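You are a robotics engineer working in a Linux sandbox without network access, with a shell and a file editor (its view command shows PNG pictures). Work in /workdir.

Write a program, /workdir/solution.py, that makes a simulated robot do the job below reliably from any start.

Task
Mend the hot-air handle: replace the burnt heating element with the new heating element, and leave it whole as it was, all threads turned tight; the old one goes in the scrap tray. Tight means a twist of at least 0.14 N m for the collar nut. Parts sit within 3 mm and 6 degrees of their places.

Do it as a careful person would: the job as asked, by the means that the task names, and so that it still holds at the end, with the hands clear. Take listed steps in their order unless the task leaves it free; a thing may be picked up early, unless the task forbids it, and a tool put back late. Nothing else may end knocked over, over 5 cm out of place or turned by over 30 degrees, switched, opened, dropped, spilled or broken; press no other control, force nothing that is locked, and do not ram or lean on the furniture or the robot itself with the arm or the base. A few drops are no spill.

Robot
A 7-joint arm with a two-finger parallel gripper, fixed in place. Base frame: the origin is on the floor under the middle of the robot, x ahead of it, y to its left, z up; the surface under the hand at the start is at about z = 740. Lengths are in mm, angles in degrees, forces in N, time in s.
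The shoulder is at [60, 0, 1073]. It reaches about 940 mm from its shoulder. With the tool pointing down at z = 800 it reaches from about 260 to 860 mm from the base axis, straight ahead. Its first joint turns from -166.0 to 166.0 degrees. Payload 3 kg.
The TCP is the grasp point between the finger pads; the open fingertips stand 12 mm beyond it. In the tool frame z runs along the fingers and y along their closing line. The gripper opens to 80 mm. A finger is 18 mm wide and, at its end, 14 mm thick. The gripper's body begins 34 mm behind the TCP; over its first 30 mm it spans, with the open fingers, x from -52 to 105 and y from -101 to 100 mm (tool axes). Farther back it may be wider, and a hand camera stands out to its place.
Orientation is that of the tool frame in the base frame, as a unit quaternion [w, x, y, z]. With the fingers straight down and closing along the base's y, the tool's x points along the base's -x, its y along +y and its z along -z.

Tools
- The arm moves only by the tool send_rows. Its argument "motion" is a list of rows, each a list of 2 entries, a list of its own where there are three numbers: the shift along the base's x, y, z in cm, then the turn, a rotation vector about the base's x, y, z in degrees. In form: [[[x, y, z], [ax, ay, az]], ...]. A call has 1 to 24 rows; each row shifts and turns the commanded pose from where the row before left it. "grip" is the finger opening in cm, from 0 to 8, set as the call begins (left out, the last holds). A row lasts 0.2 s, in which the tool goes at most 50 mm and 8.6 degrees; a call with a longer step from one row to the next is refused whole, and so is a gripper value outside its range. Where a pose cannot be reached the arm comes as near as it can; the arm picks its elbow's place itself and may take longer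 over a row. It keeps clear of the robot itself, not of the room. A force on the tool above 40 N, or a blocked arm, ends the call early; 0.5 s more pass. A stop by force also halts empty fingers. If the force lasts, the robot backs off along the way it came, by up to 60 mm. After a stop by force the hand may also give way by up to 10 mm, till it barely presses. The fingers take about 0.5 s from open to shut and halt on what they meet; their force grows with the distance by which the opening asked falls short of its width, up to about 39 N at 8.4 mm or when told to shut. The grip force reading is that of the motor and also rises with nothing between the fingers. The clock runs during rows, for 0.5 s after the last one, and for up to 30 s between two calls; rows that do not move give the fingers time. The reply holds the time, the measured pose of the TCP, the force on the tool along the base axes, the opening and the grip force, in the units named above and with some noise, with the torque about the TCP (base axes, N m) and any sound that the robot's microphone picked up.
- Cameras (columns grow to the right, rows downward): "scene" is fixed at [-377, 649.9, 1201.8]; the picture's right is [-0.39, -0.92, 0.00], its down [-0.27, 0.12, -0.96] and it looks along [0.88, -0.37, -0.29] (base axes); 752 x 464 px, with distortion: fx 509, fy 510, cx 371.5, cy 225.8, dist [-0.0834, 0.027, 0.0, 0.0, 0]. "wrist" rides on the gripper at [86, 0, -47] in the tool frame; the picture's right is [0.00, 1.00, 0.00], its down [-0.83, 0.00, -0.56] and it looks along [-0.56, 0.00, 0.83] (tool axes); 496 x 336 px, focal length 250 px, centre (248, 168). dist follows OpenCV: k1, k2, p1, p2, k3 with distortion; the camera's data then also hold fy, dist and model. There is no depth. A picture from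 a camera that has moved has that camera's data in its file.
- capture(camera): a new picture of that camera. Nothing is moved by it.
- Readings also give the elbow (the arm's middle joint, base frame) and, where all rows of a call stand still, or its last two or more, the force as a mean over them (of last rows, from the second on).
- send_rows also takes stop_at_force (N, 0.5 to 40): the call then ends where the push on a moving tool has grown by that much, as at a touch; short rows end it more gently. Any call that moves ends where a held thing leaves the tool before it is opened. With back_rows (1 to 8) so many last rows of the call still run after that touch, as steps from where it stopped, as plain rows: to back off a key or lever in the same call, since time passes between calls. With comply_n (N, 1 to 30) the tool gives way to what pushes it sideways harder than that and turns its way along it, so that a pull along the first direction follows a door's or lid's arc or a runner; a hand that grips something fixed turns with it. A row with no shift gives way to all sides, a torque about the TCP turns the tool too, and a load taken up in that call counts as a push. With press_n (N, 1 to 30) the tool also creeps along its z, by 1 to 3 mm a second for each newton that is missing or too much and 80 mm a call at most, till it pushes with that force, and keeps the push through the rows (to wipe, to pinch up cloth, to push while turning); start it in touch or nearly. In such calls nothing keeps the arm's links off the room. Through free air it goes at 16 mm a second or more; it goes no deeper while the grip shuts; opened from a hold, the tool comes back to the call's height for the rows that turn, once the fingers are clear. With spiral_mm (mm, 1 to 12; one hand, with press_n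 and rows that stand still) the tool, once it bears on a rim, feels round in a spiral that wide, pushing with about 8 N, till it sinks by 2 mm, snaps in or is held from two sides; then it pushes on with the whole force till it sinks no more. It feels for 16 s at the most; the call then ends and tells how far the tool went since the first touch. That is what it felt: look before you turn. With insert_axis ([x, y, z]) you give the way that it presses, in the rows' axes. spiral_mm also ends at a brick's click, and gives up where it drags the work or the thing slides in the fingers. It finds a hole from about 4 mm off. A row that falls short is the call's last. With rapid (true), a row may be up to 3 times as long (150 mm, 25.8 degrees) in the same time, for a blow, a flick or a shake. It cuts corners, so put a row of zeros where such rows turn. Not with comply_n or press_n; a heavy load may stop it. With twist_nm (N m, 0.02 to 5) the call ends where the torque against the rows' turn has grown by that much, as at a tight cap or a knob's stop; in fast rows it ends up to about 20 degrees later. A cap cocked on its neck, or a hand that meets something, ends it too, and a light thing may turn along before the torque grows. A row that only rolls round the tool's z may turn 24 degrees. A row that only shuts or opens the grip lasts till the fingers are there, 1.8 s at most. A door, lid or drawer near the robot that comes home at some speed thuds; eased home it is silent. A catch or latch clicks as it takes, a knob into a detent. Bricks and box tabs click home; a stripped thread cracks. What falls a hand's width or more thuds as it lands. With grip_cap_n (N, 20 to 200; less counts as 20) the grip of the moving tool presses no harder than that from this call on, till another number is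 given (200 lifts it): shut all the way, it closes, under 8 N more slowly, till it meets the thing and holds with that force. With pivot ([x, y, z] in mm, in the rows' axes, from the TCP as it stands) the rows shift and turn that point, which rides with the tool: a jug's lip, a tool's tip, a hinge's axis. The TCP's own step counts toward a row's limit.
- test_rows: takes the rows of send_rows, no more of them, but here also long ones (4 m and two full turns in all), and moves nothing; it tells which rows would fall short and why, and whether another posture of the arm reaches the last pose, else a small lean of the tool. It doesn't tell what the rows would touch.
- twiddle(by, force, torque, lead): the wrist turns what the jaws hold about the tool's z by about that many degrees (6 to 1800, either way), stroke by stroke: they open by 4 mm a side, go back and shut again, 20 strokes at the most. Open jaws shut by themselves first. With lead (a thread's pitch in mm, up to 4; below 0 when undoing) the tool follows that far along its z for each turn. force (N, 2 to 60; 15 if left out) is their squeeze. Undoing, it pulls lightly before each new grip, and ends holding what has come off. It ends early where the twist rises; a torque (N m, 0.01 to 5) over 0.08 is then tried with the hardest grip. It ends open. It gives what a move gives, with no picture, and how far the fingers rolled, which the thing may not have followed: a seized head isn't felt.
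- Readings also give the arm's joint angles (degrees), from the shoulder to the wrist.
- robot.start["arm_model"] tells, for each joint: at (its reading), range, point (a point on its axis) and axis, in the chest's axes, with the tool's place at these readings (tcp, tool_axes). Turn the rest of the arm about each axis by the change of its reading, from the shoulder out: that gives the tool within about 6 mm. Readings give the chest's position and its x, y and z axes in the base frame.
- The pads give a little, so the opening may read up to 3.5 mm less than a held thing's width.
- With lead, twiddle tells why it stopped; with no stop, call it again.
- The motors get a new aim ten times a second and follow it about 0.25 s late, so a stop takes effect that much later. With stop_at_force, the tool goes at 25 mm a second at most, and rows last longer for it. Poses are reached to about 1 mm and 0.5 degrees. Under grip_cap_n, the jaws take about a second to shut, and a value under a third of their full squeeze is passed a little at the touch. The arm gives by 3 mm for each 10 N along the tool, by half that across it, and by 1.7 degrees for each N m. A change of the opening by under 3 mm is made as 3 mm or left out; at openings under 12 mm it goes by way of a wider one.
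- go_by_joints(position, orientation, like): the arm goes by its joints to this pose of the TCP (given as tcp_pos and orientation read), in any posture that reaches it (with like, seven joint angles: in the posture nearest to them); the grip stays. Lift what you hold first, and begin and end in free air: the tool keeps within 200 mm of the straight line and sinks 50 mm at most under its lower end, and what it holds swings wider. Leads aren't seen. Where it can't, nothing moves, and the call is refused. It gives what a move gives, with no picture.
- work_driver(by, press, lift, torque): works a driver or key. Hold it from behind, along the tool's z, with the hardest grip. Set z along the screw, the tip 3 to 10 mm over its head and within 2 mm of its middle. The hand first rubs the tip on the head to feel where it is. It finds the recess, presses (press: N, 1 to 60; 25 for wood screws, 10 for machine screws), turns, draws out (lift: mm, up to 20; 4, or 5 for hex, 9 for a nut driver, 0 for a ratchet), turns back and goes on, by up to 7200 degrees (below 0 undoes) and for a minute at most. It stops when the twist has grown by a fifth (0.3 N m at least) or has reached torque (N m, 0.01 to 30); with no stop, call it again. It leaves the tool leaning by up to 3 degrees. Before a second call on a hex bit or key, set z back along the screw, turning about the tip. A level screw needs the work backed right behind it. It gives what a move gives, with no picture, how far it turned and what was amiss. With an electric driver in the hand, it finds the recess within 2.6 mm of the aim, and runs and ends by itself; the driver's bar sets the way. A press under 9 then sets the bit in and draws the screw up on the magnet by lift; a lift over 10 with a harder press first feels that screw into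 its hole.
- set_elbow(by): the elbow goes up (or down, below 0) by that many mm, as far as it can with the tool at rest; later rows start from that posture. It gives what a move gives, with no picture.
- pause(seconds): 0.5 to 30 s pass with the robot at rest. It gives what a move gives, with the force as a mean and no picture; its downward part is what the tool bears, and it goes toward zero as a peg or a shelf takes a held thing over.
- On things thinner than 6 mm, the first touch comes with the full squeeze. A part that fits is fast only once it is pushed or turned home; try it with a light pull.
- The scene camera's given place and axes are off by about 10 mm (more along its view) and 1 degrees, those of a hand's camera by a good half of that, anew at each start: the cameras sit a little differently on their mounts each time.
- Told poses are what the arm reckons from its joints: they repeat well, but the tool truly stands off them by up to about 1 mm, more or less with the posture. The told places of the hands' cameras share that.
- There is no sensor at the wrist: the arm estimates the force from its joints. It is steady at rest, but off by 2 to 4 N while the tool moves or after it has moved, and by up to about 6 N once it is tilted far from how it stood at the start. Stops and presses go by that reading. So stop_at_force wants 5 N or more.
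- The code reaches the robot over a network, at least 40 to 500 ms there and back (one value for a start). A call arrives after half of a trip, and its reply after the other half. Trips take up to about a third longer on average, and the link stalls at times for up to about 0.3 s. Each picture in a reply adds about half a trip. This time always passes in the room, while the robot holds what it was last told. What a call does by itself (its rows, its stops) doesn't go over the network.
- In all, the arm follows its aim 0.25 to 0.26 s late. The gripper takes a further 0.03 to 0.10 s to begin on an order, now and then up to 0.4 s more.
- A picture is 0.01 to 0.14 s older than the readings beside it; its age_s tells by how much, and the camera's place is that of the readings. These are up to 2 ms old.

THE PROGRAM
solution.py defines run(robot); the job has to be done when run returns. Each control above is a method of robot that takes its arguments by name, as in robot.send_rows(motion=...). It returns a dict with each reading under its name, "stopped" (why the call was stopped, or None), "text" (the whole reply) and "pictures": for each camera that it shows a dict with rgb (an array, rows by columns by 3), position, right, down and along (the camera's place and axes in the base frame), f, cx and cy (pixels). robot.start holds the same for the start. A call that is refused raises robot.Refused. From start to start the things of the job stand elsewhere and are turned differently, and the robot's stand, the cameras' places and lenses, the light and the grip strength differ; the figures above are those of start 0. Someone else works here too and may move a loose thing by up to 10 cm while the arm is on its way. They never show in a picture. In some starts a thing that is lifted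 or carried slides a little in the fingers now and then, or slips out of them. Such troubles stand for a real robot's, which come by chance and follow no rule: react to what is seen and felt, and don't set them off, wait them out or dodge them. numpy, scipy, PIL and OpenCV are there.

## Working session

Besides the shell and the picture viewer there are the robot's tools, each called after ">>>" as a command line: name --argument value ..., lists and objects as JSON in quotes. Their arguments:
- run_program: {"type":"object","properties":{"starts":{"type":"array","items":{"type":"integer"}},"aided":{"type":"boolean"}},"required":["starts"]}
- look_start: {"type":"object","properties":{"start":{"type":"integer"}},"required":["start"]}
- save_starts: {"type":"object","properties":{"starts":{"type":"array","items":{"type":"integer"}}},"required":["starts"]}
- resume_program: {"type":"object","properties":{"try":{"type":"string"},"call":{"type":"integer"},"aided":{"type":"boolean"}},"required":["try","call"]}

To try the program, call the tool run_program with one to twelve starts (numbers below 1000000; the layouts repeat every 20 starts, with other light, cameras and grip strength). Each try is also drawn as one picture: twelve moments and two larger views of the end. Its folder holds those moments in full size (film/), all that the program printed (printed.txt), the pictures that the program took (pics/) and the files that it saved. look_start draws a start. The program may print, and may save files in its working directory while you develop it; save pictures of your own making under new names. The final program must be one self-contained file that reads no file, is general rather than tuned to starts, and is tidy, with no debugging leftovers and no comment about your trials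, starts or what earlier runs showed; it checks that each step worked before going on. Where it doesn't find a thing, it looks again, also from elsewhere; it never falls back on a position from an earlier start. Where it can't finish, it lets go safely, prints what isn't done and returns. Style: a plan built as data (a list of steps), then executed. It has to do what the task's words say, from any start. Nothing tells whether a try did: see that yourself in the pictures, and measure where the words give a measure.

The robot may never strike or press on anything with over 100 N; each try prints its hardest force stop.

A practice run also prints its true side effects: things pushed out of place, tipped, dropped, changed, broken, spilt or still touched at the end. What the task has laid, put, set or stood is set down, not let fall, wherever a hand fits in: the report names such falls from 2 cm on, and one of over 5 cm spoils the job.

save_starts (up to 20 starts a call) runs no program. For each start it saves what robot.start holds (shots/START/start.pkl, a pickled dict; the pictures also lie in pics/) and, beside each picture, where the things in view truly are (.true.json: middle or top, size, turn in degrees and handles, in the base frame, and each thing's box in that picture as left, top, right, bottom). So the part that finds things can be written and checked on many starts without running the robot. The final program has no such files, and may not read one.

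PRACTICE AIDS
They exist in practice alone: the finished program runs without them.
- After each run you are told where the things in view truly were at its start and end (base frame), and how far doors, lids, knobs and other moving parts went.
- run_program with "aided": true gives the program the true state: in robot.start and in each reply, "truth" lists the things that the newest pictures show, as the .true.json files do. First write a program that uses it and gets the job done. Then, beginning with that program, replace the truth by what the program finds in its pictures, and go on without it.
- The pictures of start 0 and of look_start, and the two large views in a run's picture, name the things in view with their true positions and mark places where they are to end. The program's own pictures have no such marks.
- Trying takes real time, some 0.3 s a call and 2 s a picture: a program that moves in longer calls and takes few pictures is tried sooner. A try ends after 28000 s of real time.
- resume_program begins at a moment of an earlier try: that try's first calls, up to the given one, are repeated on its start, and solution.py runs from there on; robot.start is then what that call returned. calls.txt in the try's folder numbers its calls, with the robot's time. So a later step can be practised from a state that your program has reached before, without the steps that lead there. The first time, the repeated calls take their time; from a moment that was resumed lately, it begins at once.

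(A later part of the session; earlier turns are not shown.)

```bash
cd /workdir; cat src/p5.py
```

```text
# ---------------------------------------------------------------- the job

# Views of the bench: ahead of the handle, to its left, height, and yaw, as seen from the robot.
SURVEY = [(-110, 0, 1070, 0), (-40, 120, 1050, -55), (-40, -120, 1050, 55),
          (0, 0, 975, 70), (0, 0, 975, 0), (0, 0, 975, -70)]

# Parts that stand on the handle: the heights of foot, grip and top there, the
# width at the grip, the widest radius, and how far up the part is free.
Part = namedtuple("Part", "name foot grip top width radius free_after")
BARREL = Part("barrel", SHOULDER, TABLE + 164, NOZZLE_TOP, 22.0, 19.5, 70)
SLEEVE = Part("sleeve", SHOULDER, TABLE + 155, TABLE + 172, 18.0, 9.5, 65)
OLD_ELEMENT = Part("old element", SOCKET_TOP - PIN_LENGTH, TABLE + 155, TABLE + 169, 15.0, 8.0, 20)

GENTLE, FIRM, FULL = 20, 30, 200
NUT_TILT, NUT_OPENING = 60.0, 55.0
PICK_TILT, PICK_ALONG, PICK_OPENING = -45.0, 4.0, 26.0


def first(candidates, trouble):
    for candidate in candidates:
        return candidate
    raise Trouble(trouble)


def fingertip_drop(tilt):
    """How far below the TCP the fingers end."""
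    return 12 * np.cos(np.radians(tilt)) + 9 * abs(np.sin(np.radians(tilt)))


def in_hand(lying, tcp, axes):
    """The element's middle, axis and pin-to-pin direction in the tool frame."""
    centre, axis, across = lying_frame(lying)
    return (centre - tcp) @ axes, axis @ axes, across @ axes


class Job:
    """The steps of the repair, and what has been found out so far."""

    def __init__(self, robot):
        self.robot, self.arm = robot, Arm(robot)
        self.base = at_height(self.arm.kinematics.shoulder, TABLE)
        self.bench = None
        self.taken_at, self.parked_at = {}, {}

    # ---- looking

    def searching_views(self):
        for camera in ("scene", "wrist"):
            yield View(self.robot.start["pictures"][camera])
        for facing in (0, 45, 90, 135, -45, -90, -135):
            self.arm.travel(make_pose(at_height(self.base + 430 * heading(facing), TRAVEL_HEIGHT + 80), facing))
            yield self.arm.look()
            yield self.arm.look("scene")

    def survey_view(self, handle, ahead, left, height, yaw):
        facing = bearing(handle - self.base)
        point = at_height(handle + ahead * heading(facing) + left * heading(facing + 90), height)
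        self.arm.travel(make_pose(point, facing + yaw))
        return self.arm.look()

    def find_handle(self):
        places = square_grid(self.base, 860, 6)
        places = places[np.abs(np.linalg.norm(places - self.base, axis=1) - 590) < 270]
        for view in self.searching_views():
            place = spot_handle(view, places)
            if place is not None:
                views = [self.survey_view(place, *SURVEY[0])]
                place = spot_handle(views[0], square_grid(place, 120, 3))
            if place is None:
                continue
            views += [self.survey_view(place, *where) for where in SURVEY[1:]]
            mount, handle, yaw, share = calibrate(views, place)
            if share > 0.6:
                facing = bearing(handle - self.base)
                self.arm.mount = mount
                self.arm.bench = self.bench = Bench(handle, facing + wrap(yaw - facing, 90))
                self.bench.stand("stack", handle, 12, NOZZLE_TOP)
                return self.bench.update(views)
        raise Trouble("the handle was not found")

    def survey(self):
        self.bench.update([self.survey_view(self.bench.handle, *where) for where in SURVEY])

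    def usable(self, pose, opening, ignore=(), spare=0.0):
        """Whether the hand fits at a pose and can come down to it."""
        cover = hand_balls(opening)
        if self.arm.room(pose, cover, ignore) < spare:
            return False
        above = moved(pose, UP * 40)
        entry = self.arm.entry(above, cover)
        return entry is not None and self.arm.track(entry[2], [above, pose], cover, ignore, 0) is not None

    def look_at(self, points, yaw, leeway, ignore, tilt=0):
        """A close picture of some points, taken as nearly as may be toward the given heading."""
        middle, cover = np.mean(points, 0), hand_balls(self.arm.opening)
        options = lattice([120, 160, 210, 270], range(-leeway, leeway + 1, 15), [-20, 0, 20, 35])
        for distance, twist, lean in sorted(options, key=lambda o: o[0] + 0.7 * abs(o[1]) + abs(o[2] - tilt)):
            pose = make_pose(middle, yaw + twist, lean)
            axes = tool_axes(pose)
            pose[:3] -= axes @ (CAMERA_PLACE + CAMERA_AXIS * distance)
            rays = np.linspace(points, np.tile(pose[:3] + axes @ CAMERA_PLACE, (len(points), 1)), 40)[2:].reshape(-1, 3)
            if (self.arm.room(pose, cover) > 12 and self.bench.clearance(rays, ignore).min() > 0
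                    and self.arm.entry(pose, cover)):
                self.arm.travel(pose)
                return self.arm.look()
        return None

    # ---- holding

    def grip(self, width, force, what):
        found = self.arm.close(force)
        if abs(found - width) > 2.5:
            self.arm.open(width + 16)
            raise Trouble(f"{what} was not between the fingers")

    def check_hold(self, width, what):
        if abs(self.arm.width - width) > 2.5:
            raise Trouble(f"{what} has slipped out of the fingers")

    def come_down(self, pose, opening):
        """Bring the open fingers down round something."""
        self.arm.travel(moved(pose, UP * 50))
        self.arm.open(opening)
        self.arm.look()  # dbg
        if not self.arm.slide(self.arm.near(pose), 5, stop_at_force=10):
            self.arm.rise(40)
            raise Trouble("the fingers met something on their way down")
        self.arm.trim()

    def touch_down(self, pose, doubt):
        """Lower what is held until it bears; `pose` is where that should be."""
        arm = self.arm
        pose = arm.near(pose)
        if arm.slide(moved(pose, UP * doubt), 5, stop_at_force=8):
            return not arm.slide(moved(pose, -UP * (doubt + 3)), 0.7, stop_at_force=5)
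        return True

    # ---- the collar nut

    def nut_pose(self, swing, height):
        facing = bearing(self.bench.handle - self.base)
        return make_pose(at_height(self.bench.handle, height), facing + swing, NUT_TILT)

    def nut_standoff(self, swing):
        pose = self.nut_pose(swing, NUT_TOP + 15)
        return moved(pose, -70 * tool_axes(pose)[:, 2])

    def nut_sweep(self):
        """The widest swing of the hand round the nut that the arm and the bench allow."""
        cover = hand_balls(NUT_OPENING)
        for low, high in ((20, 120), (30, 110), (45, 100), (-110, -30)):
            middle = (low + high) / 2
            way = [self.nut_standoff(middle)] + [self.nut_pose(swing, NUT_TOP - 5) for swing in (middle, low, high)]
            entry = self.arm.entry(way[0], cover)
            if entry and self.arm.track(entry[2], way, cover, ("grip", "stack"), 0) is not None:
                return low, high
        raise Trouble("there is no room to turn the collar nut")

    def reach_nut(self, swing, height):
        self.arm.travel(self.nut_standoff(swing))
        self.arm.open(NUT_OPENING)
        if not self.arm.slide(self.arm.near(self.nut_pose(swing, height)), 5, stop_at_force=12):
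            self.leave_nut()
            raise Trouble("the fingers met something on their way to the nut")

    def leave_nut(self):
        self.arm.open(NUT_OPENING)
        self.arm.go(moved(self.arm.pose, 20 * UP - 70 * tool_axes(self.arm.pose)[:, 2]), 15)

    def unscrew_nut(self):
        arm, (low, high) = self.arm, self.nut_sweep()
        height = NUT_TOP - 5.5
        self.reach_nut((low + high) / 2, height)
        for _ in range(2000 // (high - low)):
            arm.go(arm.near(self.nut_pose(low, height)))
            arm.trim()
            self.grip(2 * NUT_RADIUS - 0.5, FIRM, "the collar nut")
            rise = NUT_PITCH * (high - low) / 360
            arm.slide(moved(arm.pose, UP * rise, high - low))
            height = min(height + rise, NUT_TOP)
            before = arm.tcp[2]
            arm.slide(moved(arm.pose, UP * 3.5))
            free = arm.tcp[2] - before > 2
            print("pull", round(arm.tcp[2] - before, 1), arm.reading["ft_force"])  # dbg
            arm.slide(moved(arm.pose, -UP * 3.5))
            if free:
                return self.leave_nut()
            arm.open(NUT_OPENING)
        self.leave_nut()
        raise Trouble("the collar nut does not come loose")

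    # ---- barrel, sleeve and old element

    def upright_pose(self, height, opening):
        """A pose with the fingers straight down over the handle."""
        poses = (make_pose(at_height(self.bench.handle, height), self.bench.yaw + twist) for twist in (0, 30, -30, 60, -60))
        return first((p for p in poses if self.usable(p, opening, ("stack",))), "the handle is out of reach")

    def take_off(self, part, top_below):
        """Lift a part off the handle from above."""
        arm, bench = self.arm, self.bench
        pose = self.upright_pose(part.grip, part.width + 20)
        self.come_down(pose, part.width + 20)
        self.grip(part.width, GENTLE, f"the {part.name}")
        self.taken_at[part.name] = make_pose(arm.tcp, pose[3])
        arm.look()  # dbg
        if not arm.slide(moved(arm.pose, UP * 12), 2, stop_at_force=30):
            arm.open(part.width + 20)
            raise Trouble(f"the {part.name} does not come off")
        arm.rise(part.free_after, 10)
        bench.stand("stack", bench.handle, 10, top_below)
        self.carry(part)
        self.check_hold(part.width, f"the {part.name}")
        arm.look()  # dbg

    def carry(self, part):
        self.arm.load = balls(lattice([0], [0], np.linspace(0, part.grip - part.foot - 4, 5)), part.radius)

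    def park(self, part):
        """Stand the held part on a free spot, away from the new element."""
        arm, bench = self.arm, self.bench
        height = TABLE + part.grip - part.foot
        liked = bench.handle + np.array([-140, -90]) @ bench.axes

        def cost(spot):
            crowding = max(0, 190 - np.linalg.norm(spot - bench.element[0])) if bench.element else 0
            return np.linalg.norm(spot - liked) + 4 * crowding + 3 * max(0, 380 - np.linalg.norm(spot - self.base))

        poses = (make_pose(at_height(spot, height), bench.yaw + twist)
                 for spot in sorted(bench.free_spots(35), key=cost) for twist in (0, 90, -90))
        pose = first((p for p in poses if self.usable(p, part.width + 20, spare=20)), f"there is no place for the {part.name}")
        arm.travel(moved(pose, UP * 40))
        self.check_hold(part.width, f"the {part.name}")
        arm.look()  # dbg
        if not self.touch_down(pose, 4):
            raise Trouble(f"the {part.name} found no table under it")
        print("touch", arm.tcp - pose[:3], arm.reading["ft_force"])  # dbg
        self.parked_at[part.name] = make_pose(arm.tcp, pose[3])
        arm.open(part.width + 20)
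        arm.look()  # dbg
        arm.rise(50)
        bench.stand(part.name, at_height(arm.tcp, TABLE), part.radius, TABLE + part.top - part.foot)
        arm.look()  # dbg

    def scrap_old_element(self):
        """Lean the old element on the tray's floor, and let it lie down there."""
        arm, bench, part = self.arm, self.bench, OLD_ELEMENT
        if bench.tray is None:
            self.survey()
        if bench.tray is None:
            raise Trouble("the scrap tray was not found")
        centre, yaw = bench.tray

        def poses():
            for tilt, twist, ahead, left in sorted(lattice([-40, -30, -20], range(0, 360, 30), [-20, 0, 20], [-12, 0, 12]),
                                                   key=lambda o: o[0] + abs(wrap(o[1], 180)) / 4 + abs(o[2]) / 4 + abs(o[3]) / 2):
                middle = at_height(centre + ahead * heading(yaw) + left * heading(yaw + 90), TRAY_FLOOR)
                pose = make_pose(middle - 27 * heading(yaw + twist) + UP * 1.5, yaw + twist, tilt)
                lying = np.linspace(pose[:3], middle + 27 * heading(yaw + twist), 5) + UP * 10
                if bench.clearance(lying, ("tray floor",)).min() > 11:
                    yield moved(pose, -(part.grip - part.foot) * tool_axes(pose)[:, 2])

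        pose = first((p for p in poses() if self.usable(p, part.width + 10, spare=3)), "the scrap tray is out of reach")
        arm.travel(moved(pose, UP * 45))
        self.check_hold(part.width, "the old element")
        arm.look()  # dbg
        self.touch_down(pose, 4)
        print("touch", arm.tcp - pose[:3], arm.reading["ft_force"], pose)  # dbg
        arm.open(part.width + 10)
        arm.rise(60)
        arm.look()  # dbg

    # ---- the new element

    def locate_element(self):
        """[x, y, z, yaw, rise, roll] of the lying element, from two close pictures."""
        for attempt in range(3):
            if attempt or self.bench.element is None:
                self.survey()
            if self.bench.element is None:
                continue
            centre, yaw = self.bench.element
            ends = np.array([centre + k * 24 * heading(yaw) for k in (-1, 0, 1)]) + 4 * UP
            views = [self.look_at(ends, self.bench.yaw, 180, ("element",))]
            facing = self.arm.pose[3]
            for side in sorted((75, -75), key=lambda side: abs(wrap(facing + side - self.bench.yaw))):
                if views[0] is not None and len(views) < 2:
                    views += filter(None, [self.look_at(ends, facing + side, 30, ("element",))])
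            lying = views[0] and fit_lying_element(views, centre, yaw)
            if lying is not None:
                self.bench.lay_element(lying[:3], lying[3])
                return lying
        raise Trouble("the new element was not found")

    def pick_way(self, centre, pin_yaw):
        """Two viewpoints, a pose overhead and the leaning grip from which the element can be turned upright."""
        point = at_height(centre + PICK_ALONG * heading(pin_yaw), TABLE + fingertip_drop(PICK_TILT) + 1.3)
        grip = make_pose(point, pin_yaw + 180, PICK_TILT)
        views = [moved(grip, 32 * UP - 42 * heading(pin_yaw) + side * 30 * heading(pin_yaw + 90)) for side in (1, -1)]
        return [*views, moved(grip, 32 * UP), grip]

    def can_pick(self, centre, pin_yaw):
        way, cover = self.pick_way(centre, pin_yaw), hand_balls(PICK_OPENING + 4)
        if abs(centre[2] - TABLE - BODY_RADIUS) > 1.5 or min(self.arm.room(pose, cover, ("element",)) for pose in way) < 0:
            return False
        entry = self.arm.entry(way[0], cover)
        return entry is not None and self.arm.track(entry[2], way, cover, ("element",), 0) is not None

    def any_grips(self, centre, yaw):
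        """Grips for the lying element, the plainest first: pose, opening, where along it, and skew."""
        options = lattice([0, 15, -15, 28, -28], [0, 15, -15, 30, -30, 45, -45], [0, 8, -8, 15, -15], [0, 180], [0, 3.5])
        for skew, tilt, along, flip, lift in sorted(options, key=lambda o: abs(o[0]) + abs(o[1]) / 3 + abs(o[2]) / 2 + 4 * o[4]):
            opening = (2 * BODY_RADIUS + 24 * abs(np.sin(np.radians(skew)))) / np.cos(np.radians(skew)) + 8
            height = TABLE + fingertip_drop(tilt) + 1.5 + lift
            pose = make_pose(at_height(centre + along * heading(yaw), height), yaw + skew + flip, tilt)
            aligned = at_height(pose[:3], centre[2] + 3) + np.outer(np.linspace(-28, 28, 7) - along, heading(yaw + skew))
            if skew == 0 or self.bench.clearance(aligned, ("element", "mat")).min() > BODY_RADIUS:
                yield pose, opening, along, skew

    def relay_element(self, centre, pin_yaw):
        """Lay the element where the leaning grip has room."""
        arm, bench = self.arm, self.bench
        grip, opening, along, skew = first((g for g in self.any_grips(centre, pin_yaw) if self.usable(g[0], g[1], ("element",), 0.4)),
                                           "there is no room to grip the new element")
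        liked = bench.handle + np.array([-110, 130]) @ bench.axes
        height = max(grip[2] - centre[2] + TABLE + BODY_RADIUS, TABLE + fingertip_drop(grip[4]) + 1.5)

        def layings():
            for spot in sorted(bench.free_spots(45), key=lambda s: np.linalg.norm(s - liked) + abs(np.linalg.norm(s - self.base) - 540)):
                for twist in (-90, 90, -60, 60, -120, 120, 180, -30, 30, 0):
                    new_yaw = bearing(spot - self.base) + twist
                    pose = make_pose(at_height(spot + along * heading(new_yaw), height), grip[3] - skew - pin_yaw + new_yaw, grip[4])
                    pick = self.pick_way(spot, new_yaw)[-1]
                    if (self.bench.clearance(pick[:3] + hand_balls(PICK_OPENING)[:, :3] @ tool_axes(pick).T, ("element",)).min() > 25
                            and self.can_pick(spot + UP * BODY_RADIUS, new_yaw) and self.usable(pose, 24, ("element",))):
                        yield pose, spot, new_yaw

        pose, spot, new_yaw = first(layings(), "there is no free place to lay the new element")
        print("grip", grip, opening, along, skew, "lay", pose)  # dbg
        self.come_down(grip, opening)
        self.grip(2 * BODY_RADIUS, GENTLE, "the new element")
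        arm.look()  # dbg
        bench.take("element")
        arm.rise(40, 8)
        arm.load = balls([[0, 0, 0]], 36)
        arm.travel(moved(pose, UP * 40))
        self.check_hold(2 * BODY_RADIUS, "the new element")
        arm.look()  # dbg
        self.touch_down(pose, 2)
        arm.open(24)
        arm.rise(45)
        bench.lay_element(spot + UP * BODY_RADIUS, new_yaw)

    def find_holes(self):
        top = at_height(self.bench.handle, SOCKET_TOP)
        for yaw in (0, 90, -90):
            view = self.look_at([top], self.bench.yaw + yaw, 45, ("grip", "stack"), -20)
            if view is not None:
                _, self.holes, share = fit_socket([view], top)
                print("holes", self.holes - self.bench.yaw, share)  # dbg
                if share > 0.6:
                    return
        raise Trouble("the socket's holes were not seen")

    def plug_poses(self, held, socket):
        """Both poses in which the held element's pins just touch their holes."""
        centre, axis, across = held
        tilt = np.degrees(np.arctan2(axis[0], axis[2]))
        yaw = self.holes - bearing(tool_axes(make_pose(socket, 0, tilt)) @ across)
        for pose in (make_pose(socket, yaw, tilt), make_pose(socket, yaw + 180, tilt)):
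            yield moved(pose, -tool_axes(pose) @ (centre + axis * (BODY_LENGTH / 2 + PIN_LENGTH)))

    def plug_pose(self, held):
        """How much play the arm has in the better of them, and that pose."""
        plays = [(0, 0, None)]
        for pose in self.plug_poses(held, at_height(self.bench.handle, SOCKET_TOP)):
            cover, way = hand_balls(PICK_OPENING), [moved(pose, UP * 40), moved(pose, -UP * 4)]
            entry = self.arm.entry(way[0], cover)
            joints = entry and self.arm.track(entry[2], way, cover, ("grip", "stack"), 0)
            if joints is not None:
                plays.append((self.arm.kinematics.margin(joints), len(plays), pose))
        return max(plays)[::2]

    def measure_element(self, lying):
        """Measure the element from the posture in which it is gripped."""
        views = []
        for pose in self.pick_way(lying[:3], lying[3])[:2]:
            self.arm.travel(pose)
            views.append(self.arm.look())
        lying = fit_lying_element(views, lying[:3], lying[3])
        if lying is None:
            raise Trouble("the new element is no longer where it was")
        lying, share = fit_element(views, lying, [1, 1, 1, 1, 0.2, 8])
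        print("stereo", lying, share)  # dbg
        self.bench.lay_element(lying[:3], lying[3])
        return lying

    def roll_element(self, lying, angle):
        """Roll the element about its axis under the shut fingertips."""
        arm, way = self.arm, -BODY_RADIUS * np.radians(angle) * heading(lying[3] + 90)
        pose = make_pose(lying[:3] - way / 2 + UP * (BODY_RADIUS + fingertip_drop(PICK_TILT)), lying[3] + 180, PICK_TILT)
        arm.travel(moved(pose, UP * 20))
        arm.close(GENTLE)
        if self.touch_down(pose, 3):
            print("roll touch", arm.tcp - pose[:3])  # dbg
            arm.slide(moved(arm.pose, -UP * 1.5))
            arm.slide(moved(arm.pose, 2 * way), 2)
        arm.rise(20, 3)
        arm.open(PICK_OPENING)
        return lying + np.r_[way, 0, 0, angle]

    def pick_element(self):
        """Take the element so that the arm can bring its pins over their holes."""
        arm, lying = self.arm, self.locate_element()
        if not self.can_pick(lying[:3], lying[3]):
            self.relay_element(lying[:3], lying[3])
            lying = self.locate_element()

        def play(angle):
            grip = self.pick_way(lying[:3], lying[3])[-1]
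            return self.plug_pose(in_hand(lying + np.r_[[0] * 5, angle], grip[:3], tool_axes(grip)))[0]

        for _ in range(3):
            lying = self.measure_element(lying)
            print("play", play(0))  # dbg
            if min(play(-5), play(5)) > 16:
                break
            lying = self.roll_element(lying, max((35, -35, 55, -55, 80, -80), key=lambda a: min(play(a - 12), play(a + 12), 30)))
        self.come_down(self.pick_way(lying[:3], lying[3])[-1], PICK_OPENING)
        self.grip(2 * BODY_RADIUS, FULL, "the new element")
        lying, share = fit_held_element(arm.look(), lying)
        self.held = in_hand(lying, arm.tcp, arm.axes)
        print("held", lying, share, *self.held)  # dbg
        self.bench.take("element")
        arm.rise(40, 8)
        arm.look()  # dbg
        arm.load = balls(self.held[0] + np.outer([-24, 0, 24], self.held[1]), 10)

    def feel_in(self, touch, depth, doubt, fit, tries):
        """Lower what is held at spot after spot, the likeliest first, until it goes in."""
        arm, offsets = self.arm, square_grid(np.zeros(3), 3.5 * doubt, 0.1)
        belief = np.exp(-0.5 * (np.linalg.norm(offsets, axis=1) / doubt) ** 2)
        arm.go(moved(touch, UP * 2.5), 5)
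        errors = [arm.tcp - arm.pose[:3]]
        for _ in range(tries):
            aim = moved(touch, (offsets[belief.argmax()] - np.mean(errors[-4:], 0)) * [1, 1, 0])
            arm.go(moved(aim, UP * 2.5), 5)
            errors.append(arm.tcp - arm.pose[:3])
            if arm.slide(moved(aim, -UP * depth), 0.6, stop_at_force=5):
                print("in", arm.tcp - touch[:3])  # dbg
                return True
            print("miss", arm.tcp - touch[:3], offsets[belief.argmax()], errors[-1])  # dbg
            missed = np.linalg.norm((offsets + touch[:3] - arm.tcp)[:, :2], axis=1)
            belief *= 1 - 0.9 * np.exp(-(missed / fit) ** 4)
            arm.go(make_pose(at_height(arm.tcp, touch[2] + 2.5), *touch[3:]), 5)
        return False

    def plug_element(self):
        arm, pose = self.arm, self.plug_pose(self.held)[1]
        if pose is None:
            raise Trouble("the socket is out of reach")
        views = []
        for side in (1, -1):
            arm.travel(moved(pose, 35 * UP + side * 30 * heading(pose[3] + 90)))
            views.append(arm.look())
        self.check_hold(2 * BODY_RADIUS, "the new element")
        socket, _, share = fit_socket(views, at_height(self.bench.handle, SOCKET_TOP), self.holes)
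        print("socket", socket - self.bench.handle, _ - self.holes, share, pose)  # dbg
        pose = arm.near(min(self.plug_poses(self.held, socket), key=lambda other: abs(wrap(other[3] - pose[3]))))
        arm.go(moved(pose, 35 * UP))
        arm.go(moved(pose, 6 * UP), 8)
        arm.look()  # dbg
        if not self.feel_in(pose, 4.5, 0.7, 0.45, 30):
            raise Trouble("the pins did not find their holes")
        arm.look()  # dbg
        arm.open(PICK_OPENING)
        arm.look()  # dbg
        arm.go(moved(arm.pose, 10 * UP - 55 * tool_axes(arm.pose)[:, 2]), 12)
        self.bench.stand("stack", self.bench.handle, 10, OLD_ELEMENT.top + 2)

    def press_element(self):
        """Push on the element's top with the shut fingertips until it snaps home."""
        arm = self.arm
        pose = self.upright_pose(OLD_ELEMENT.top + fingertip_drop(0), 0)
        arm.travel(moved(pose, UP * 30))
        arm.close(GENTLE)
        arm.sounds.clear()
        self.touch_down(pose, 5)
        print("top", arm.tcp - pose[:3])  # dbg
        before = arm.lift
        for _ in range(16):
            if "snap" in arm.sounds or arm.lift - before > 30:
                break
            arm.slide(moved(arm.pose, -UP * 1.0), 0.5)
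        print("pressed", arm.sounds, arm.tcp - pose[:3])  # dbg
        arm.rise(40, 6)
        arm.look()  # dbg

    # ---- closing up

    def put_back(self, part, entry):
        """Fetch a parked part and slide it down over what stands on the handle."""
        arm, bench = self.arm, self.bench
        self.come_down(self.parked_at[part.name], part.width + 20)
        arm.look()  # dbg
        self.grip(part.width, GENTLE, f"the {part.name}")
        bench.take(part.name)
        arm.rise(40, 8)
        self.carry(part)
        seated = self.taken_at[part.name]
        touch = moved(seated, UP * (entry - part.foot))
        arm.travel(moved(touch, UP * 20))
        self.check_hold(part.width, f"the {part.name}")
        arm.look()  # dbg
        if not self.feel_in(arm.near(touch), 8, 0.8, 0.6, 20):
            raise Trouble(f"the {part.name} does not go on")
        self.touch_down(make_pose(at_height(arm.pose, seated[2]), *arm.pose[3:]), 3)
        print("seated", arm.tcp - seated[:3], arm.sounds[-4:])  # dbg
        arm.open(part.width + 20)
        arm.rise(55)
        arm.look()  # dbg
        bench.stand("stack", bench.handle, 12, part.top)

    def tighten_nut(self):
        arm, (low, high) = self.arm, self.nut_sweep()
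        height, turned = NUT_TOP - 0.5, 0
        self.reach_nut((low + high) / 2, height)
        while turned < 2200:
            arm.go(arm.near(self.nut_pose(high, height)))
            self.grip(2 * NUT_RADIUS - 0.5, GENTLE, "the collar nut")
            sink = NUT_PITCH * (high - low) / 360
            arm.slide(moved(arm.pose, -UP * 1.5))
            arm.slide(moved(arm.pose, -UP * sink, low - high))
            height, turned = max(height - sink, NUT_TOP - 5.5), turned + high - low
            held = arm.read("ft_torque")[2]
            arm.open(NUT_OPENING)
            twist = held - arm.read("ft_torque")[2]
            print("twist", turned, round(twist, 2))  # dbg
            if twist > 0.22:
                self.leave_nut()
                arm.look()  # dbg
                return
        self.leave_nut()
        raise Trouble("the collar nut does not get tight")


PLAN = [
    ("find the handle and map the bench", Job.find_handle),
    ("unscrew the collar nut", Job.unscrew_nut),
    ("lift off the barrel with the nut", Job.take_off, BARREL, SLEEVE.top),
    ("stand the barrel aside", Job.park, BARREL),
    ("lift off the sleeve", Job.take_off, SLEEVE, OLD_ELEMENT.top),
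    ("stand the sleeve aside", Job.park, SLEEVE),
    ("pull out the burnt element", Job.take_off, OLD_ELEMENT, SOCKET_TOP),
    ("lay the burnt element in the scrap tray", Job.scrap_old_element),
    ("look how the socket's holes lie", Job.find_holes),
    ("pick up the new element", Job.pick_element),
    ("set its pins in the socket", Job.plug_element),
    ("press it home", Job.press_element),
    ("put the sleeve back", Job.put_back, SLEEVE, OLD_ELEMENT.top),
    ("put the barrel back", Job.put_back, BARREL, SLEEVE.top),
    ("screw the collar nut tight", Job.tighten_nut),
]


def run(robot):
    warnings.simplefilter("ignore", RuntimeWarning)
    job = Job(robot)
    for index, (title, step, *arguments) in enumerate(PLAN):
        try:
            step(job, *arguments)
        except Trouble as trouble:
            print(f"Stopped: {trouble}. Not done: " + "; ".join(left[0] for left in PLAN[index:]) + ".")
            return
```

```bash
cd /workdir; cat src/p2.py src/p3.py
```

```text
# ---------------------------------------------------------------- pictures

# A piece of outline: points, their tangents, their outward directions, and the
# weights of R, G and B in which the inside exceeds the outside (None: any change).
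Outline = namedtuple("Outline", "points tangents outward gain")
DARKER, BLUER, GOLDEN = (-0.33, -0.33, -0.33), (0, 0, 1), (0.7, 0, -0.7)


class View:
    """A picture with its camera; `mount` corrects the camera's told place."""

    def __init__(self, picture, mount=np.zeros(6)):
        self.rgb = picture["rgb"].astype(np.float32)
        self.told_place = np.array(picture["position"], float)
        self.told_axes = Rotation.from_matrix(np.column_stack([picture[k] for k in ("right", "down", "along")])).as_matrix()
        self.focal = np.array([picture["f"], picture.get("fy", picture["f"])])
        self.centre = np.array([picture["cx"], picture["cy"]]) - 0.5
        self.distortion = picture.get("dist", (0, 0))
        self.remount(mount)

    def remount(self, mount):
        self.place = self.told_place + self.told_axes @ mount[:3]
        self.axes = self.told_axes @ rotation(mount[3:])

    def pixels(self, points):
        local = (points - self.place) @ self.axes
        flat = local[..., :2] / np.maximum(local[..., 2:], 1e-3)
        square = np.minimum((flat ** 2).sum(-1, keepdims=True), 4)
        return flat * (1 + self.distortion[0] * square + self.distortion[1] * square ** 2) * self.focal + self.centre

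    def sample(self, pixels, image=None):
        """Colours at sub-pixel places; NaN outside the picture."""
        image = self.rgb if image is None else image
        count = pixels.size // 2
        sheet = np.resize(pixels.astype(np.float32), (-(-count // 1024), 1024, 2))
        found = cv2.remap(image, sheet, None, cv2.INTER_LINEAR, borderValue=(np.nan,) * 4)
        return found.reshape(-1, 3)[:count].reshape(pixels.shape[:-1] + (3,))

    def colours(self, points, image=None):
        return self.sample(self.pixels(points), image)

    def facing(self, centre, axis):
        """Two directions across an axis: toward the camera, and sideways."""
        toward = self.place - centre
        toward = unit(toward - axis * (toward @ axis))
        return toward, np.cross(axis, toward)

    def flanks(self, centre, axis, span, radius, gain, count=10):
        """Both sides of a cylinder's silhouette."""
        toward, side = self.facing(centre, axis)
        sine = min(radius / ((self.place - centre) @ toward), 0.9)
        outward = np.repeat([sign * side * np.sqrt(1 - sine ** 2) + sine * toward for sign in (1, -1)], count, 0)
        spine = np.tile(centre + np.outer(np.linspace(*span, count), axis), (2, 1))
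        return Outline(spine + radius * outward, np.tile(axis, (2 * count, 1)), outward, gain)

    def rim(self, centre, axis, radius, span, gain, outward=None, count=12):
        """An arc of a circle; its angle 0 is the point nearest to the camera."""
        toward, side = self.facing(centre, axis)
        angles = np.radians(np.linspace(*span, count))[:, None]
        radial = np.cos(angles) * toward + np.sin(angles) * side
        outward = radial if outward is None else np.tile(outward, (count, 1))
        return Outline(centre + radius * radial, np.cross(axis, radial), outward, gain)

    def edges(self, outline, reach):
        """The strongest edge across each outline point: pixel, normal and weight."""
        here = self.pixels(outline.points)
        along = unit(self.pixels(outline.points + 0.3 * outline.tangents) - here)
        normal = along[:, ::-1] * [1, -1]
        normal[((self.pixels(outline.points + 0.3 * outline.outward) - here) * normal).sum(1) < 0] *= -1
        offsets = np.arange(-reach - 1, reach + 1.01, 0.25)
        across = here[:, None] + offsets[:, None] * normal[:, None]
        profile = np.mean([self.sample(across + k * along[:, None]) for k in (-1, 0, 1)], 0)
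        drop, offsets = profile[:, :-6] - profile[:, 6:], offsets[3:-3]
        strength = np.linalg.norm(drop, axis=2) / 1.7 if outline.gain is None else drop @ outline.gain
        inside = np.isfinite(strength).all(1)
        strength = np.nan_to_num(strength)
        peak, best = strength.max(1), offsets[strength.argmax(1)]
        mass = np.maximum(strength - 0.6 * peak[:, None], 0) * (np.abs(offsets - best[:, None]) < 1.6)
        offset = mass @ offsets / np.maximum(mass.sum(1), 1e-6)
        weight = inside * (np.abs(best) < reach) * np.clip(peak / 15 - 0.3, 0, 1)
        return here + normal * offset[:, None], normal, weight


def fit_outlines(views, model, guess, spread, reaches=(6, 4, 2)):
    """Fit parameters so that model(view, parameters) lies on the views' edges.

    Returns the parameters and the share of the outline that found its edge.
    """
    guess = values = np.array(guess, float)
    for reach in reaches:
        seen = [[view.edges(outline, reach) for outline in model(view, values)] for view in views]

        def misses(trial):
            return np.concatenate([weight * ((view.pixels(outline.points) - pixel) * normal).sum(1)
                                   for view, edges in zip(views, seen)
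                                   for outline, (pixel, normal, weight) in zip(model(view, trial), edges)])

        scale = reach / 6
        values = guess + spread * least_squares(
            lambda change: np.r_[misses(guess + spread * change), scale * change],
            (values - guess) / spread, loss="cauchy", f_scale=scale, max_nfev=15).x
    weights = np.concatenate([weight for edges in seen for _, _, weight in edges])
    return values, np.mean(np.abs(misses(values)) < 0.8 * weights)


def spot_handle(view, places):
    """The place that looks most like a black grip on a pale plate, or None."""
    toward = unit((view.place - places) * [1, 1, 0])[:, None]
    side, image = np.cross(UP, toward), cv2.GaussianBlur(view.rgb, (0, 0), 0.8)

    def colours(local):
        return view.colours(places[:, None] + toward * local[:, :1] + side * local[:, 1:2] + UP * local[:, 2:], image) + 4

    def front_arc(radius, height, span):
        return np.array([radius * heading(angle) + UP * height for angle in range(-span, span + 1, 20)])

    grip = colours(lattice([12], [-9, 0, 9], range(44, 116, 10)))
    beside = colours(lattice([0], [-29, 29], range(55, 116, 15)))
    plate = colours(np.vstack([front_arc(37, 6, 100), front_arc(27, 18, 40)]))
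    white = np.log(np.median(plate, 1))
    table = np.log(colours(front_arc(78, 0, 100))) - white[:, None]
    dark = np.percentile(grip.max(2), 85, axis=1)
    evidence = np.nan_to_num([np.log(np.percentile(plate.min(2), 15, axis=1) / dark) / 0.7,
                              np.log(np.percentile(beside.max(2), 30, axis=1) / dark) / 0.4,
                              np.percentile(np.ptp(table, axis=2), 30, axis=1) / 0.4,
                              (0.6 - np.ptp(white, axis=1)) / 0.25], nan=-1)
    score = np.minimum(evidence, 1).min(0) + 0.1 * np.minimum(evidence, 2).mean(0)
    return places[score.argmax()] if score.max() > 0.85 else None


def calibrate(views, place):
    """Fit the camera's mount, the handle's place and its plate's yaw together."""
    ring = np.arange(0, 360, 5)
    corners = sum(np.nansum(view.colours(at_height(place, PLATE_TOP) + 57 * np.array([heading(a) for a in ring]))[:, 2]
                            * np.exp(4j * np.radians(ring))) for view in views)
    yaw = np.degrees(np.angle(corners)) / 4 + 45

    def model(view, values):
        view.remount(values[:6])
        axis = values[6:8]
        outlines = [view.rim(at_height(axis, NOZZLE_TOP), UP, BORE_RADIUS, (0, 330), DARKER),
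                    view.flanks(at_height(axis, NUT_TOP), UP, (-16, -6), NUT_RADIUS, DARKER, 4)]
        for side in (0, 90, 180, 270):
            if (view.told_place - place) @ heading(yaw + side) < PLATE_HALF + 8:
                outward, along = heading(values[8] + side), heading(values[8] + side + 90)
                points = at_height(axis, PLATE_TOP) + PLATE_HALF * outward + np.outer(np.linspace(-42, 42, 16), along)
                outlines.append(Outline(points, np.tile(along, (16, 1)), np.tile(outward, (16, 1)), BLUER))
        return outlines

    values, share = fit_outlines(views, model, [0] * 6 + [*place[:2], yaw],
                                 np.array([5, 5, 10, 0.6, 0.6, 0.6, 8, 8, 8]), (12, 8, 5, 3, 2))
    return values[:6], at_height(values[6:8], TABLE), values[8], share


def socket_outlines(view, top):
    return [view.rim(top, UP, BODY_RADIUS, (100, 260), BLUER),
            view.rim(at_height(top, top[2] + SHOULDER - SOCKET_TOP), UP, BODY_RADIUS, (-80, 80), BLUER)]


def fit_socket(views, top, yaw=None):
    """The middle of the socket's top, the heading through its holes, and the share of the outline found."""
    def holes(top, yaw):
        return [top + side * PIN_OFFSET * heading(yaw) for side in (1, -1)]

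    def model(view, values):
        return socket_outlines(view, values[:3]) + [view.rim(hole, UP, HOLE_RADIUS, (0, 315), DARKER, count=8)
                                                    for hole in holes(values[:3], values[3])]

    top, _ = fit_outlines(views, socket_outlines, top, np.array([3, 3, 1.0]), (8, 4, 2))
    if yaw is None:
        yaw = min(range(0, 180, 3), key=lambda yaw: sum(view.colours(np.array(holes(top, yaw))).sum() for view in views))
    values, share = fit_outlines(views, model, [*top, yaw], np.array([1, 1, 1, 4.0]), (1.5, 1.5))
    return values[:3], values[3], share


def body_outlines(view, centre, axis):
    """The silhouette of the new element's body; the axis points to the pins."""
    top = centre - axis * BODY_LENGTH / 2
    return [view.flanks(centre, axis, (-20, 22), BODY_RADIUS, BLUER, 14),
            view.rim(centre + axis * BODY_LENGTH / 2, axis, BODY_RADIUS, (-60, 60), BLUER, axis, 8),
            view.rim(top, axis, TOP_RADIUS, (120, 240) if (top - view.place) @ axis > 0 else (-60, 60), BLUER, -axis, 8)]


def foot_outlines(view, centre, axis):
    """The part of it that stands out of the fingers."""
    return [view.flanks(centre, axis, (18.5, 23), BODY_RADIUS, BLUER, 5), body_outlines(view, centre, axis)[1]]


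def pin_outlines(view, centre, axis, across):
    return [view.flanks(centre + axis * BODY_LENGTH / 2 + side * PIN_OFFSET * across, axis, (2, 5), PIN_RADIUS, GOLDEN, 6)
            for side in (1, -1)]


def pin_evidence(view, centre, axis, across):
    """How much more golden than their sides the two pins' places are."""
    side = view.facing(centre, axis)[1]
    local = lattice([-PIN_OFFSET, PIN_OFFSET], BODY_LENGTH / 2 + np.arange(3, 6.6, 0.5), [-2.2, 0, 2.2])
    gold = np.nan_to_num(view.colours(centre + local @ [across, axis, side]) @ GOLDEN).reshape(2, -1, 3)
    return np.sqrt(np.maximum(gold[..., 1] - np.maximum(gold[..., 0], gold[..., 2]), 0)).mean()


def lying_frame(values):
    """Middle, axis and pin-to-pin direction from [x, y, z, yaw, rise, roll]."""
    axis = heading(*values[3:5])
    return values[:3], axis, rotation(axis * values[5]) @ heading(values[3] + 90)


def fit_body(views, values, spread, reaches, body=body_outlines):
    """Fit all but the roll."""
    found, share = fit_outlines(views, lambda view, x: body(view, x[:3], heading(*x[3:])), values[:5],
                                np.array(spread, float), reaches)
    return np.r_[found, values[5]], share


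def fit_element(views, values, spread, body=body_outlines):
    """Fit body and pins together, from near by."""
    def model(view, x):
        centre, axis, across = lying_frame(x)
        return body(view, centre, axis) + pin_outlines(view, centre, axis, across)
    return fit_outlines(views, model, values, np.array(spread, float), (2, 1.5, 1.5))


def fit_lying_element(views, centre, yaw):
    """[x, y, z, yaw, rise, roll] of an element that lies roughly there, or None."""
    guesses = []
    for flip in (0, 180):
        values, share = fit_body(views, [*centre, yaw + flip, 0, 0], [6, 6, 1.5, 6, 1], (12, 7, 4, 2))
        singles = [fit_body([view], values, [1, 1, 0.01, 1, 0.01], (3, 2))[0] for view in views]
        for roll in range(-90, 90, 5):
            evidence = np.mean([pin_evidence(view, *lying_frame(np.r_[single[:5], roll])) for view, single in zip(views, singles)])
            guesses.append((evidence, share, [*values[:5], roll]))
    evidence, share, values = max(guesses)
    print("lying", np.array(values), round(evidence, 2), round(share, 2), round(max(g[0] for g in guesses if abs(wrap(g[2][3] - values[3])) > 90), 2))  # dbg
    return np.array(values) if share > 0.5 and evidence > 1 else None


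def fit_held_element(view, values):
    """Fit where the fingers have shifted the element to; its height and its turn stay as they were."""
    values, _ = fit_body([view], values, [2, 2, 0.01, 0.3, 0.01], (5, 3, 2), foot_outlines)
    print("held roll", fit_element([view], values, [1, 1, 0.01, 0.3, 0.01, 5], foot_outlines))  # dbg
    return fit_element([view], values, [1, 1, 0.01, 0.3, 0.01, 0.01], foot_outlines)
# ---------------------------------------------------------------- the bench

def prism(outside, top):
    """A distance function for a shape with the given footprint, up to a height."""
    def distance(points):
        across, above = outside(points[:, :2]), points[:, 2] - top
        return np.hypot(np.maximum(across, 0), np.maximum(above, 0)) + np.minimum(np.maximum(across, above), 0)
    return distance


def disc(centre, radius):
    return lambda xy: np.linalg.norm(xy - centre[:2], axis=-1) - radius


def rectangle(centre, yaw, half):
    axes = np.array([heading(yaw)[:2], heading(yaw + 90)[:2]]).T

    def outside(xy):
        beyond = np.abs((xy - centre[:2]) @ axes) - half
        return np.linalg.norm(np.maximum(beyond, 0), axis=-1) + np.minimum(beyond.max(-1), 0)
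    return outside


def opened(mask, size):
    return cv2.morphologyEx(mask.astype(np.uint8), cv2.MORPH_OPEN, np.ones((size, size))) > 0


class Bench:
    """A map of the table round the handle, and what the hand must keep clear of."""

    CELL, FIRST, SHAPE = 2.0, np.array([-260.0, -300.0]), (280, 330)

    def __init__(self, handle, yaw):
        self.handle, self.yaw = handle, yaw
        self.axes = np.array([heading(yaw), heading(yaw + 90)])
        self.local = np.stack(np.indices(self.SHAPE), -1) * self.CELL + self.FIRST
        self.cells = handle + self.local @ self.axes
        self.plate = rectangle(handle, yaw, PLATE_HALF + 0.5)
        self.obstacles = {"plate": prism(self.plate, PLATE_TOP), "stand": prism(disc(handle, 28), TABLE + 42),
                          "grip": prism(disc(handle, 21), SOCKET_TOP + 6)}
        self.posts = {}
        self.tray = self.element = None

    def stand(self, name, place, radius, top):
        """Note an upright part."""
        self.posts[name] = (place, radius, top)
        self.obstacles[name] = prism(disc(place, radius), top)

    def take(self, name):
        self.posts.pop(name, None)
        self.obstacles.pop(name, None)

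    def clearance(self, points, ignore=()):
        return np.min([distance(points) for name, distance in self.obstacles.items() if name not in ignore], 0)

    def white(self, view):
        """The colour of the handle's plate in this view."""
        return np.nanmedian(view.colours(view.rim(at_height(self.handle, PLATE_TOP), UP, 38, (-100, 100), None).points), 0)

    def top_view(self, view, height):
        """The picture laid on a level plane, white-balanced; NaN where it is hidden."""
        image = cv2.GaussianBlur(view.rgb, (0, 0), 0.6) / self.white(view)
        image[228:] = np.nan
        hidden = np.zeros(image.shape[:2], np.uint8)
        for place, radius, top in [(self.handle, 26, SOCKET_TOP + 6), *self.posts.values()]:
            hull = [view.rim(at_height(place, z), UP, radius + 2, (0, 330), None).points for z in (TABLE, top + 2)]
            cv2.fillConvexPoly(hidden, cv2.convexHull(view.pixels(np.vstack(hull)).clip(-2e3, 2e3).astype(np.int32)), 1)
        image[hidden > 0] = np.nan
        return view.colours(self.cells + UP * (height - TABLE), image)

    def blobs(self, mask):
        """The rectangle round each patch of a mask: centre, yaw of its long side, length, width, fill."""
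        count, labels = cv2.connectedComponents(mask.astype(np.uint8))
        for label in range(1, count):
            points = self.cells[labels == label][:, :2]
            centre, size, angle = cv2.minAreaRect(points.astype(np.float32))
            length, width = max(size) + self.CELL / 2, min(size) + self.CELL / 2
            yield (at_height(centre, TABLE), angle + 90 * (size[1] > size[0]), length, width,
                   len(points) * self.CELL ** 2 / (length * width))

    def update(self, views):
        """Map the card, the tray, the mat, the lying element and all else from these views."""
        xy = self.cells[..., :2]
        mosaic = np.nanmedian([self.top_view(view, TABLE + 6) for view in views], 0)
        red, green, blue = np.moveaxis(mosaic, -1, 0)
        pale = (mosaic.min(-1) > 0.74 * mosaic.max(-1)) & (green > 0.4)
        tint = np.log(np.stack([red / green, blue / green], -1))
        wood = np.abs(tint - np.nanmedian(tint[np.abs(self.plate(xy) - 25) < 15], 0)).max(-1)
        cloth = (red < 0.8 * green) & (red > 0.4 * green) & (blue < green) & (blue > 0.6 * green)
        fixed = self.map_card(pale) | (self.plate(xy) < 2) | self.map_tray(views, mosaic)
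        known = fixed | (wood < 0.2) | cloth | self.map_mat((red > 2 * green) & (blue > 0.5 * green))
        for place, radius, _ in self.posts.values():
            known |= disc(place, radius + 20)(xy) < 0
        known |= self.map_element(pale & ~fixed, known)
        self.obstacles["clutter"] = prism(self.distance_to(opened(~known, 5)), TABLE + 30)
        self.obstacles["beyond"] = prism(lambda xy: (xy - self.cells[0, 0, :2]) @ self.axes[1, :2], TABLE + 90)
        self.surfaces = [self.distance_to(opened(~surface, 2)) for surface in (wood < 0.1, cloth)]

    def free_spots(self, radius):
        """Places with this much bare, level table round them."""
        spots = self.cells[5::10, 5::10].reshape(-1, 3)
        bare = np.max([surface(spots[:, :2]) for surface in self.surfaces], 0)
        inside = np.abs(self.local[5::10, 5::10].reshape(-1, 2) - self.local.mean((0, 1))) < np.multiply(self.SHAPE, self.CELL / 2) - radius
        return spots[inside.all(1) & (bare > radius) & (self.clearance(spots + UP) > radius)]

    def distance_to(self, mask):
        field = (distance_transform_edt(~mask) - 0.5) * self.CELL

        def outside(xy):
            cells = ((xy - self.handle[:2]) @ self.axes[:, :2].T - self.FIRST) / self.CELL
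            return map_coordinates(field, cells.T, order=1, mode="nearest")
        return outside

    def map_card(self, pale):
        """The instruction card leans back from a foot line behind the handle."""
        lines = lattice(range(90, 285, 2), np.linspace(-0.16, 0.16, 33))
        across = np.arange(-200.0, 140.0, 6)
        ahead = lines[:, :1] + lines[:, 1:] * across

        def share(offset):
            cells = (np.stack(np.broadcast_arrays(ahead + offset, across), -1) - self.FIRST) / self.CELL
            return map_coordinates(pale.astype(float), np.moveaxis(cells, -1, 0), order=1).mean(1)

        step = share(3) + share(9) - share(-3) - share(-9)
        if step.max() < 0.7:
            raise Trouble("the instruction card was not seen")
        distance, slant = lines[step.argmax()]
        back = unit(self.axes[0] - slant * self.axes[1])
        foot = self.handle + self.axes[0] * distance
        normal = heading(bearing(back) + 180, 90 - CARD_SLOPE)
        self.obstacles["card"] = lambda points: np.maximum((points - foot) @ normal - 3, points[:, 2] - CARD_TOP)
        return (self.cells - foot) @ back > -5

    def map_tray(self, views, mosaic):
        """The tray's rim is where all views see yellow at its height."""
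        layers = np.array([self.top_view(view, TRAY_TOP) for view in views])
        yellow = is_yellow(layers).sum(0) > 0.7 * np.isfinite(layers[..., 0]).sum(0)
        self.tray = None
        for centre, yaw, length, width, fill in self.blobs(opened(yellow, 2)):
            if np.abs([length, width] - 2 * TRAY_HALF).max() < 14 and fill > 0.5:
                self.tray = (centre, yaw)
                outside = rectangle(centre, yaw, TRAY_HALF)
                self.obstacles["tray"] = prism(lambda xy: np.abs(outside(xy) + 2) - 3, TRAY_TOP + 1)
                self.obstacles["tray floor"] = prism(outside, TRAY_FLOOR)
                return outside(self.cells[..., :2]) < np.where(is_yellow(mosaic), 30, 8)
        return np.zeros(self.SHAPE, bool)

    def map_mat(self, red):
        """The small red mat has a cup at its middle."""
        self.take("mat")
        self.take("cup")
        for centre, yaw, length, width, fill in self.blobs(opened(red, 3)):
            if 52 < width <= length < 76 and fill > 0.6:
                outside = rectangle(centre, yaw, 32.0)
                self.obstacles["mat"] = prism(outside, TABLE + 4)
                self.obstacles["cup"] = prism(disc(centre, 13), TABLE + 25)
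                return outside(self.cells[..., :2]) < 3
        return np.zeros(self.SHAPE, bool)

    def map_element(self, pale, background):
        """The new element is the pale bar that has nothing but known things round it."""
        self.element = None
        self.take("element")
        window = (np.stack(np.indices((41, 41)), -1) - 20) * self.CELL
        bars = []
        for angle in np.arange(0, 180, 7.5):
            outside = rectangle(np.zeros(2), angle, np.array([BODY_LENGTH / 2, BODY_RADIUS]))(window)
            inner, outer = (cv2.filter2D(mask.astype(float), -1, zone / zone.sum(), borderType=cv2.BORDER_CONSTANT)
                            for mask, zone in ((pale, outside < -0.5), (background & ~pale, np.abs(outside - 8) < 4)))
            score = inner * outer
            bars.append((score.max(), angle, np.unravel_index(score.argmax(), self.SHAPE)))
        score, angle, cell = max(bars)
        if score < 0.45:
            return np.zeros(self.SHAPE, bool)
        self.lay_element(self.cells[cell] + UP * BODY_RADIUS, self.yaw + angle)
        return rectangle(*self.element, np.array([34.0, 14.0]))(self.cells[..., :2]) < 0

    def lay_element(self, centre, yaw):
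        self.element = (centre, yaw)
        self.obstacles["element"] = prism(rectangle(centre, yaw, np.array([32.0, 9.0])), centre[2] + 10)


def is_yellow(colours):
    red, green, blue = np.moveaxis(colours, -1, 0)
    return (blue < 0.42 * green) & (red > green) & (red < 1.8 * green)
```

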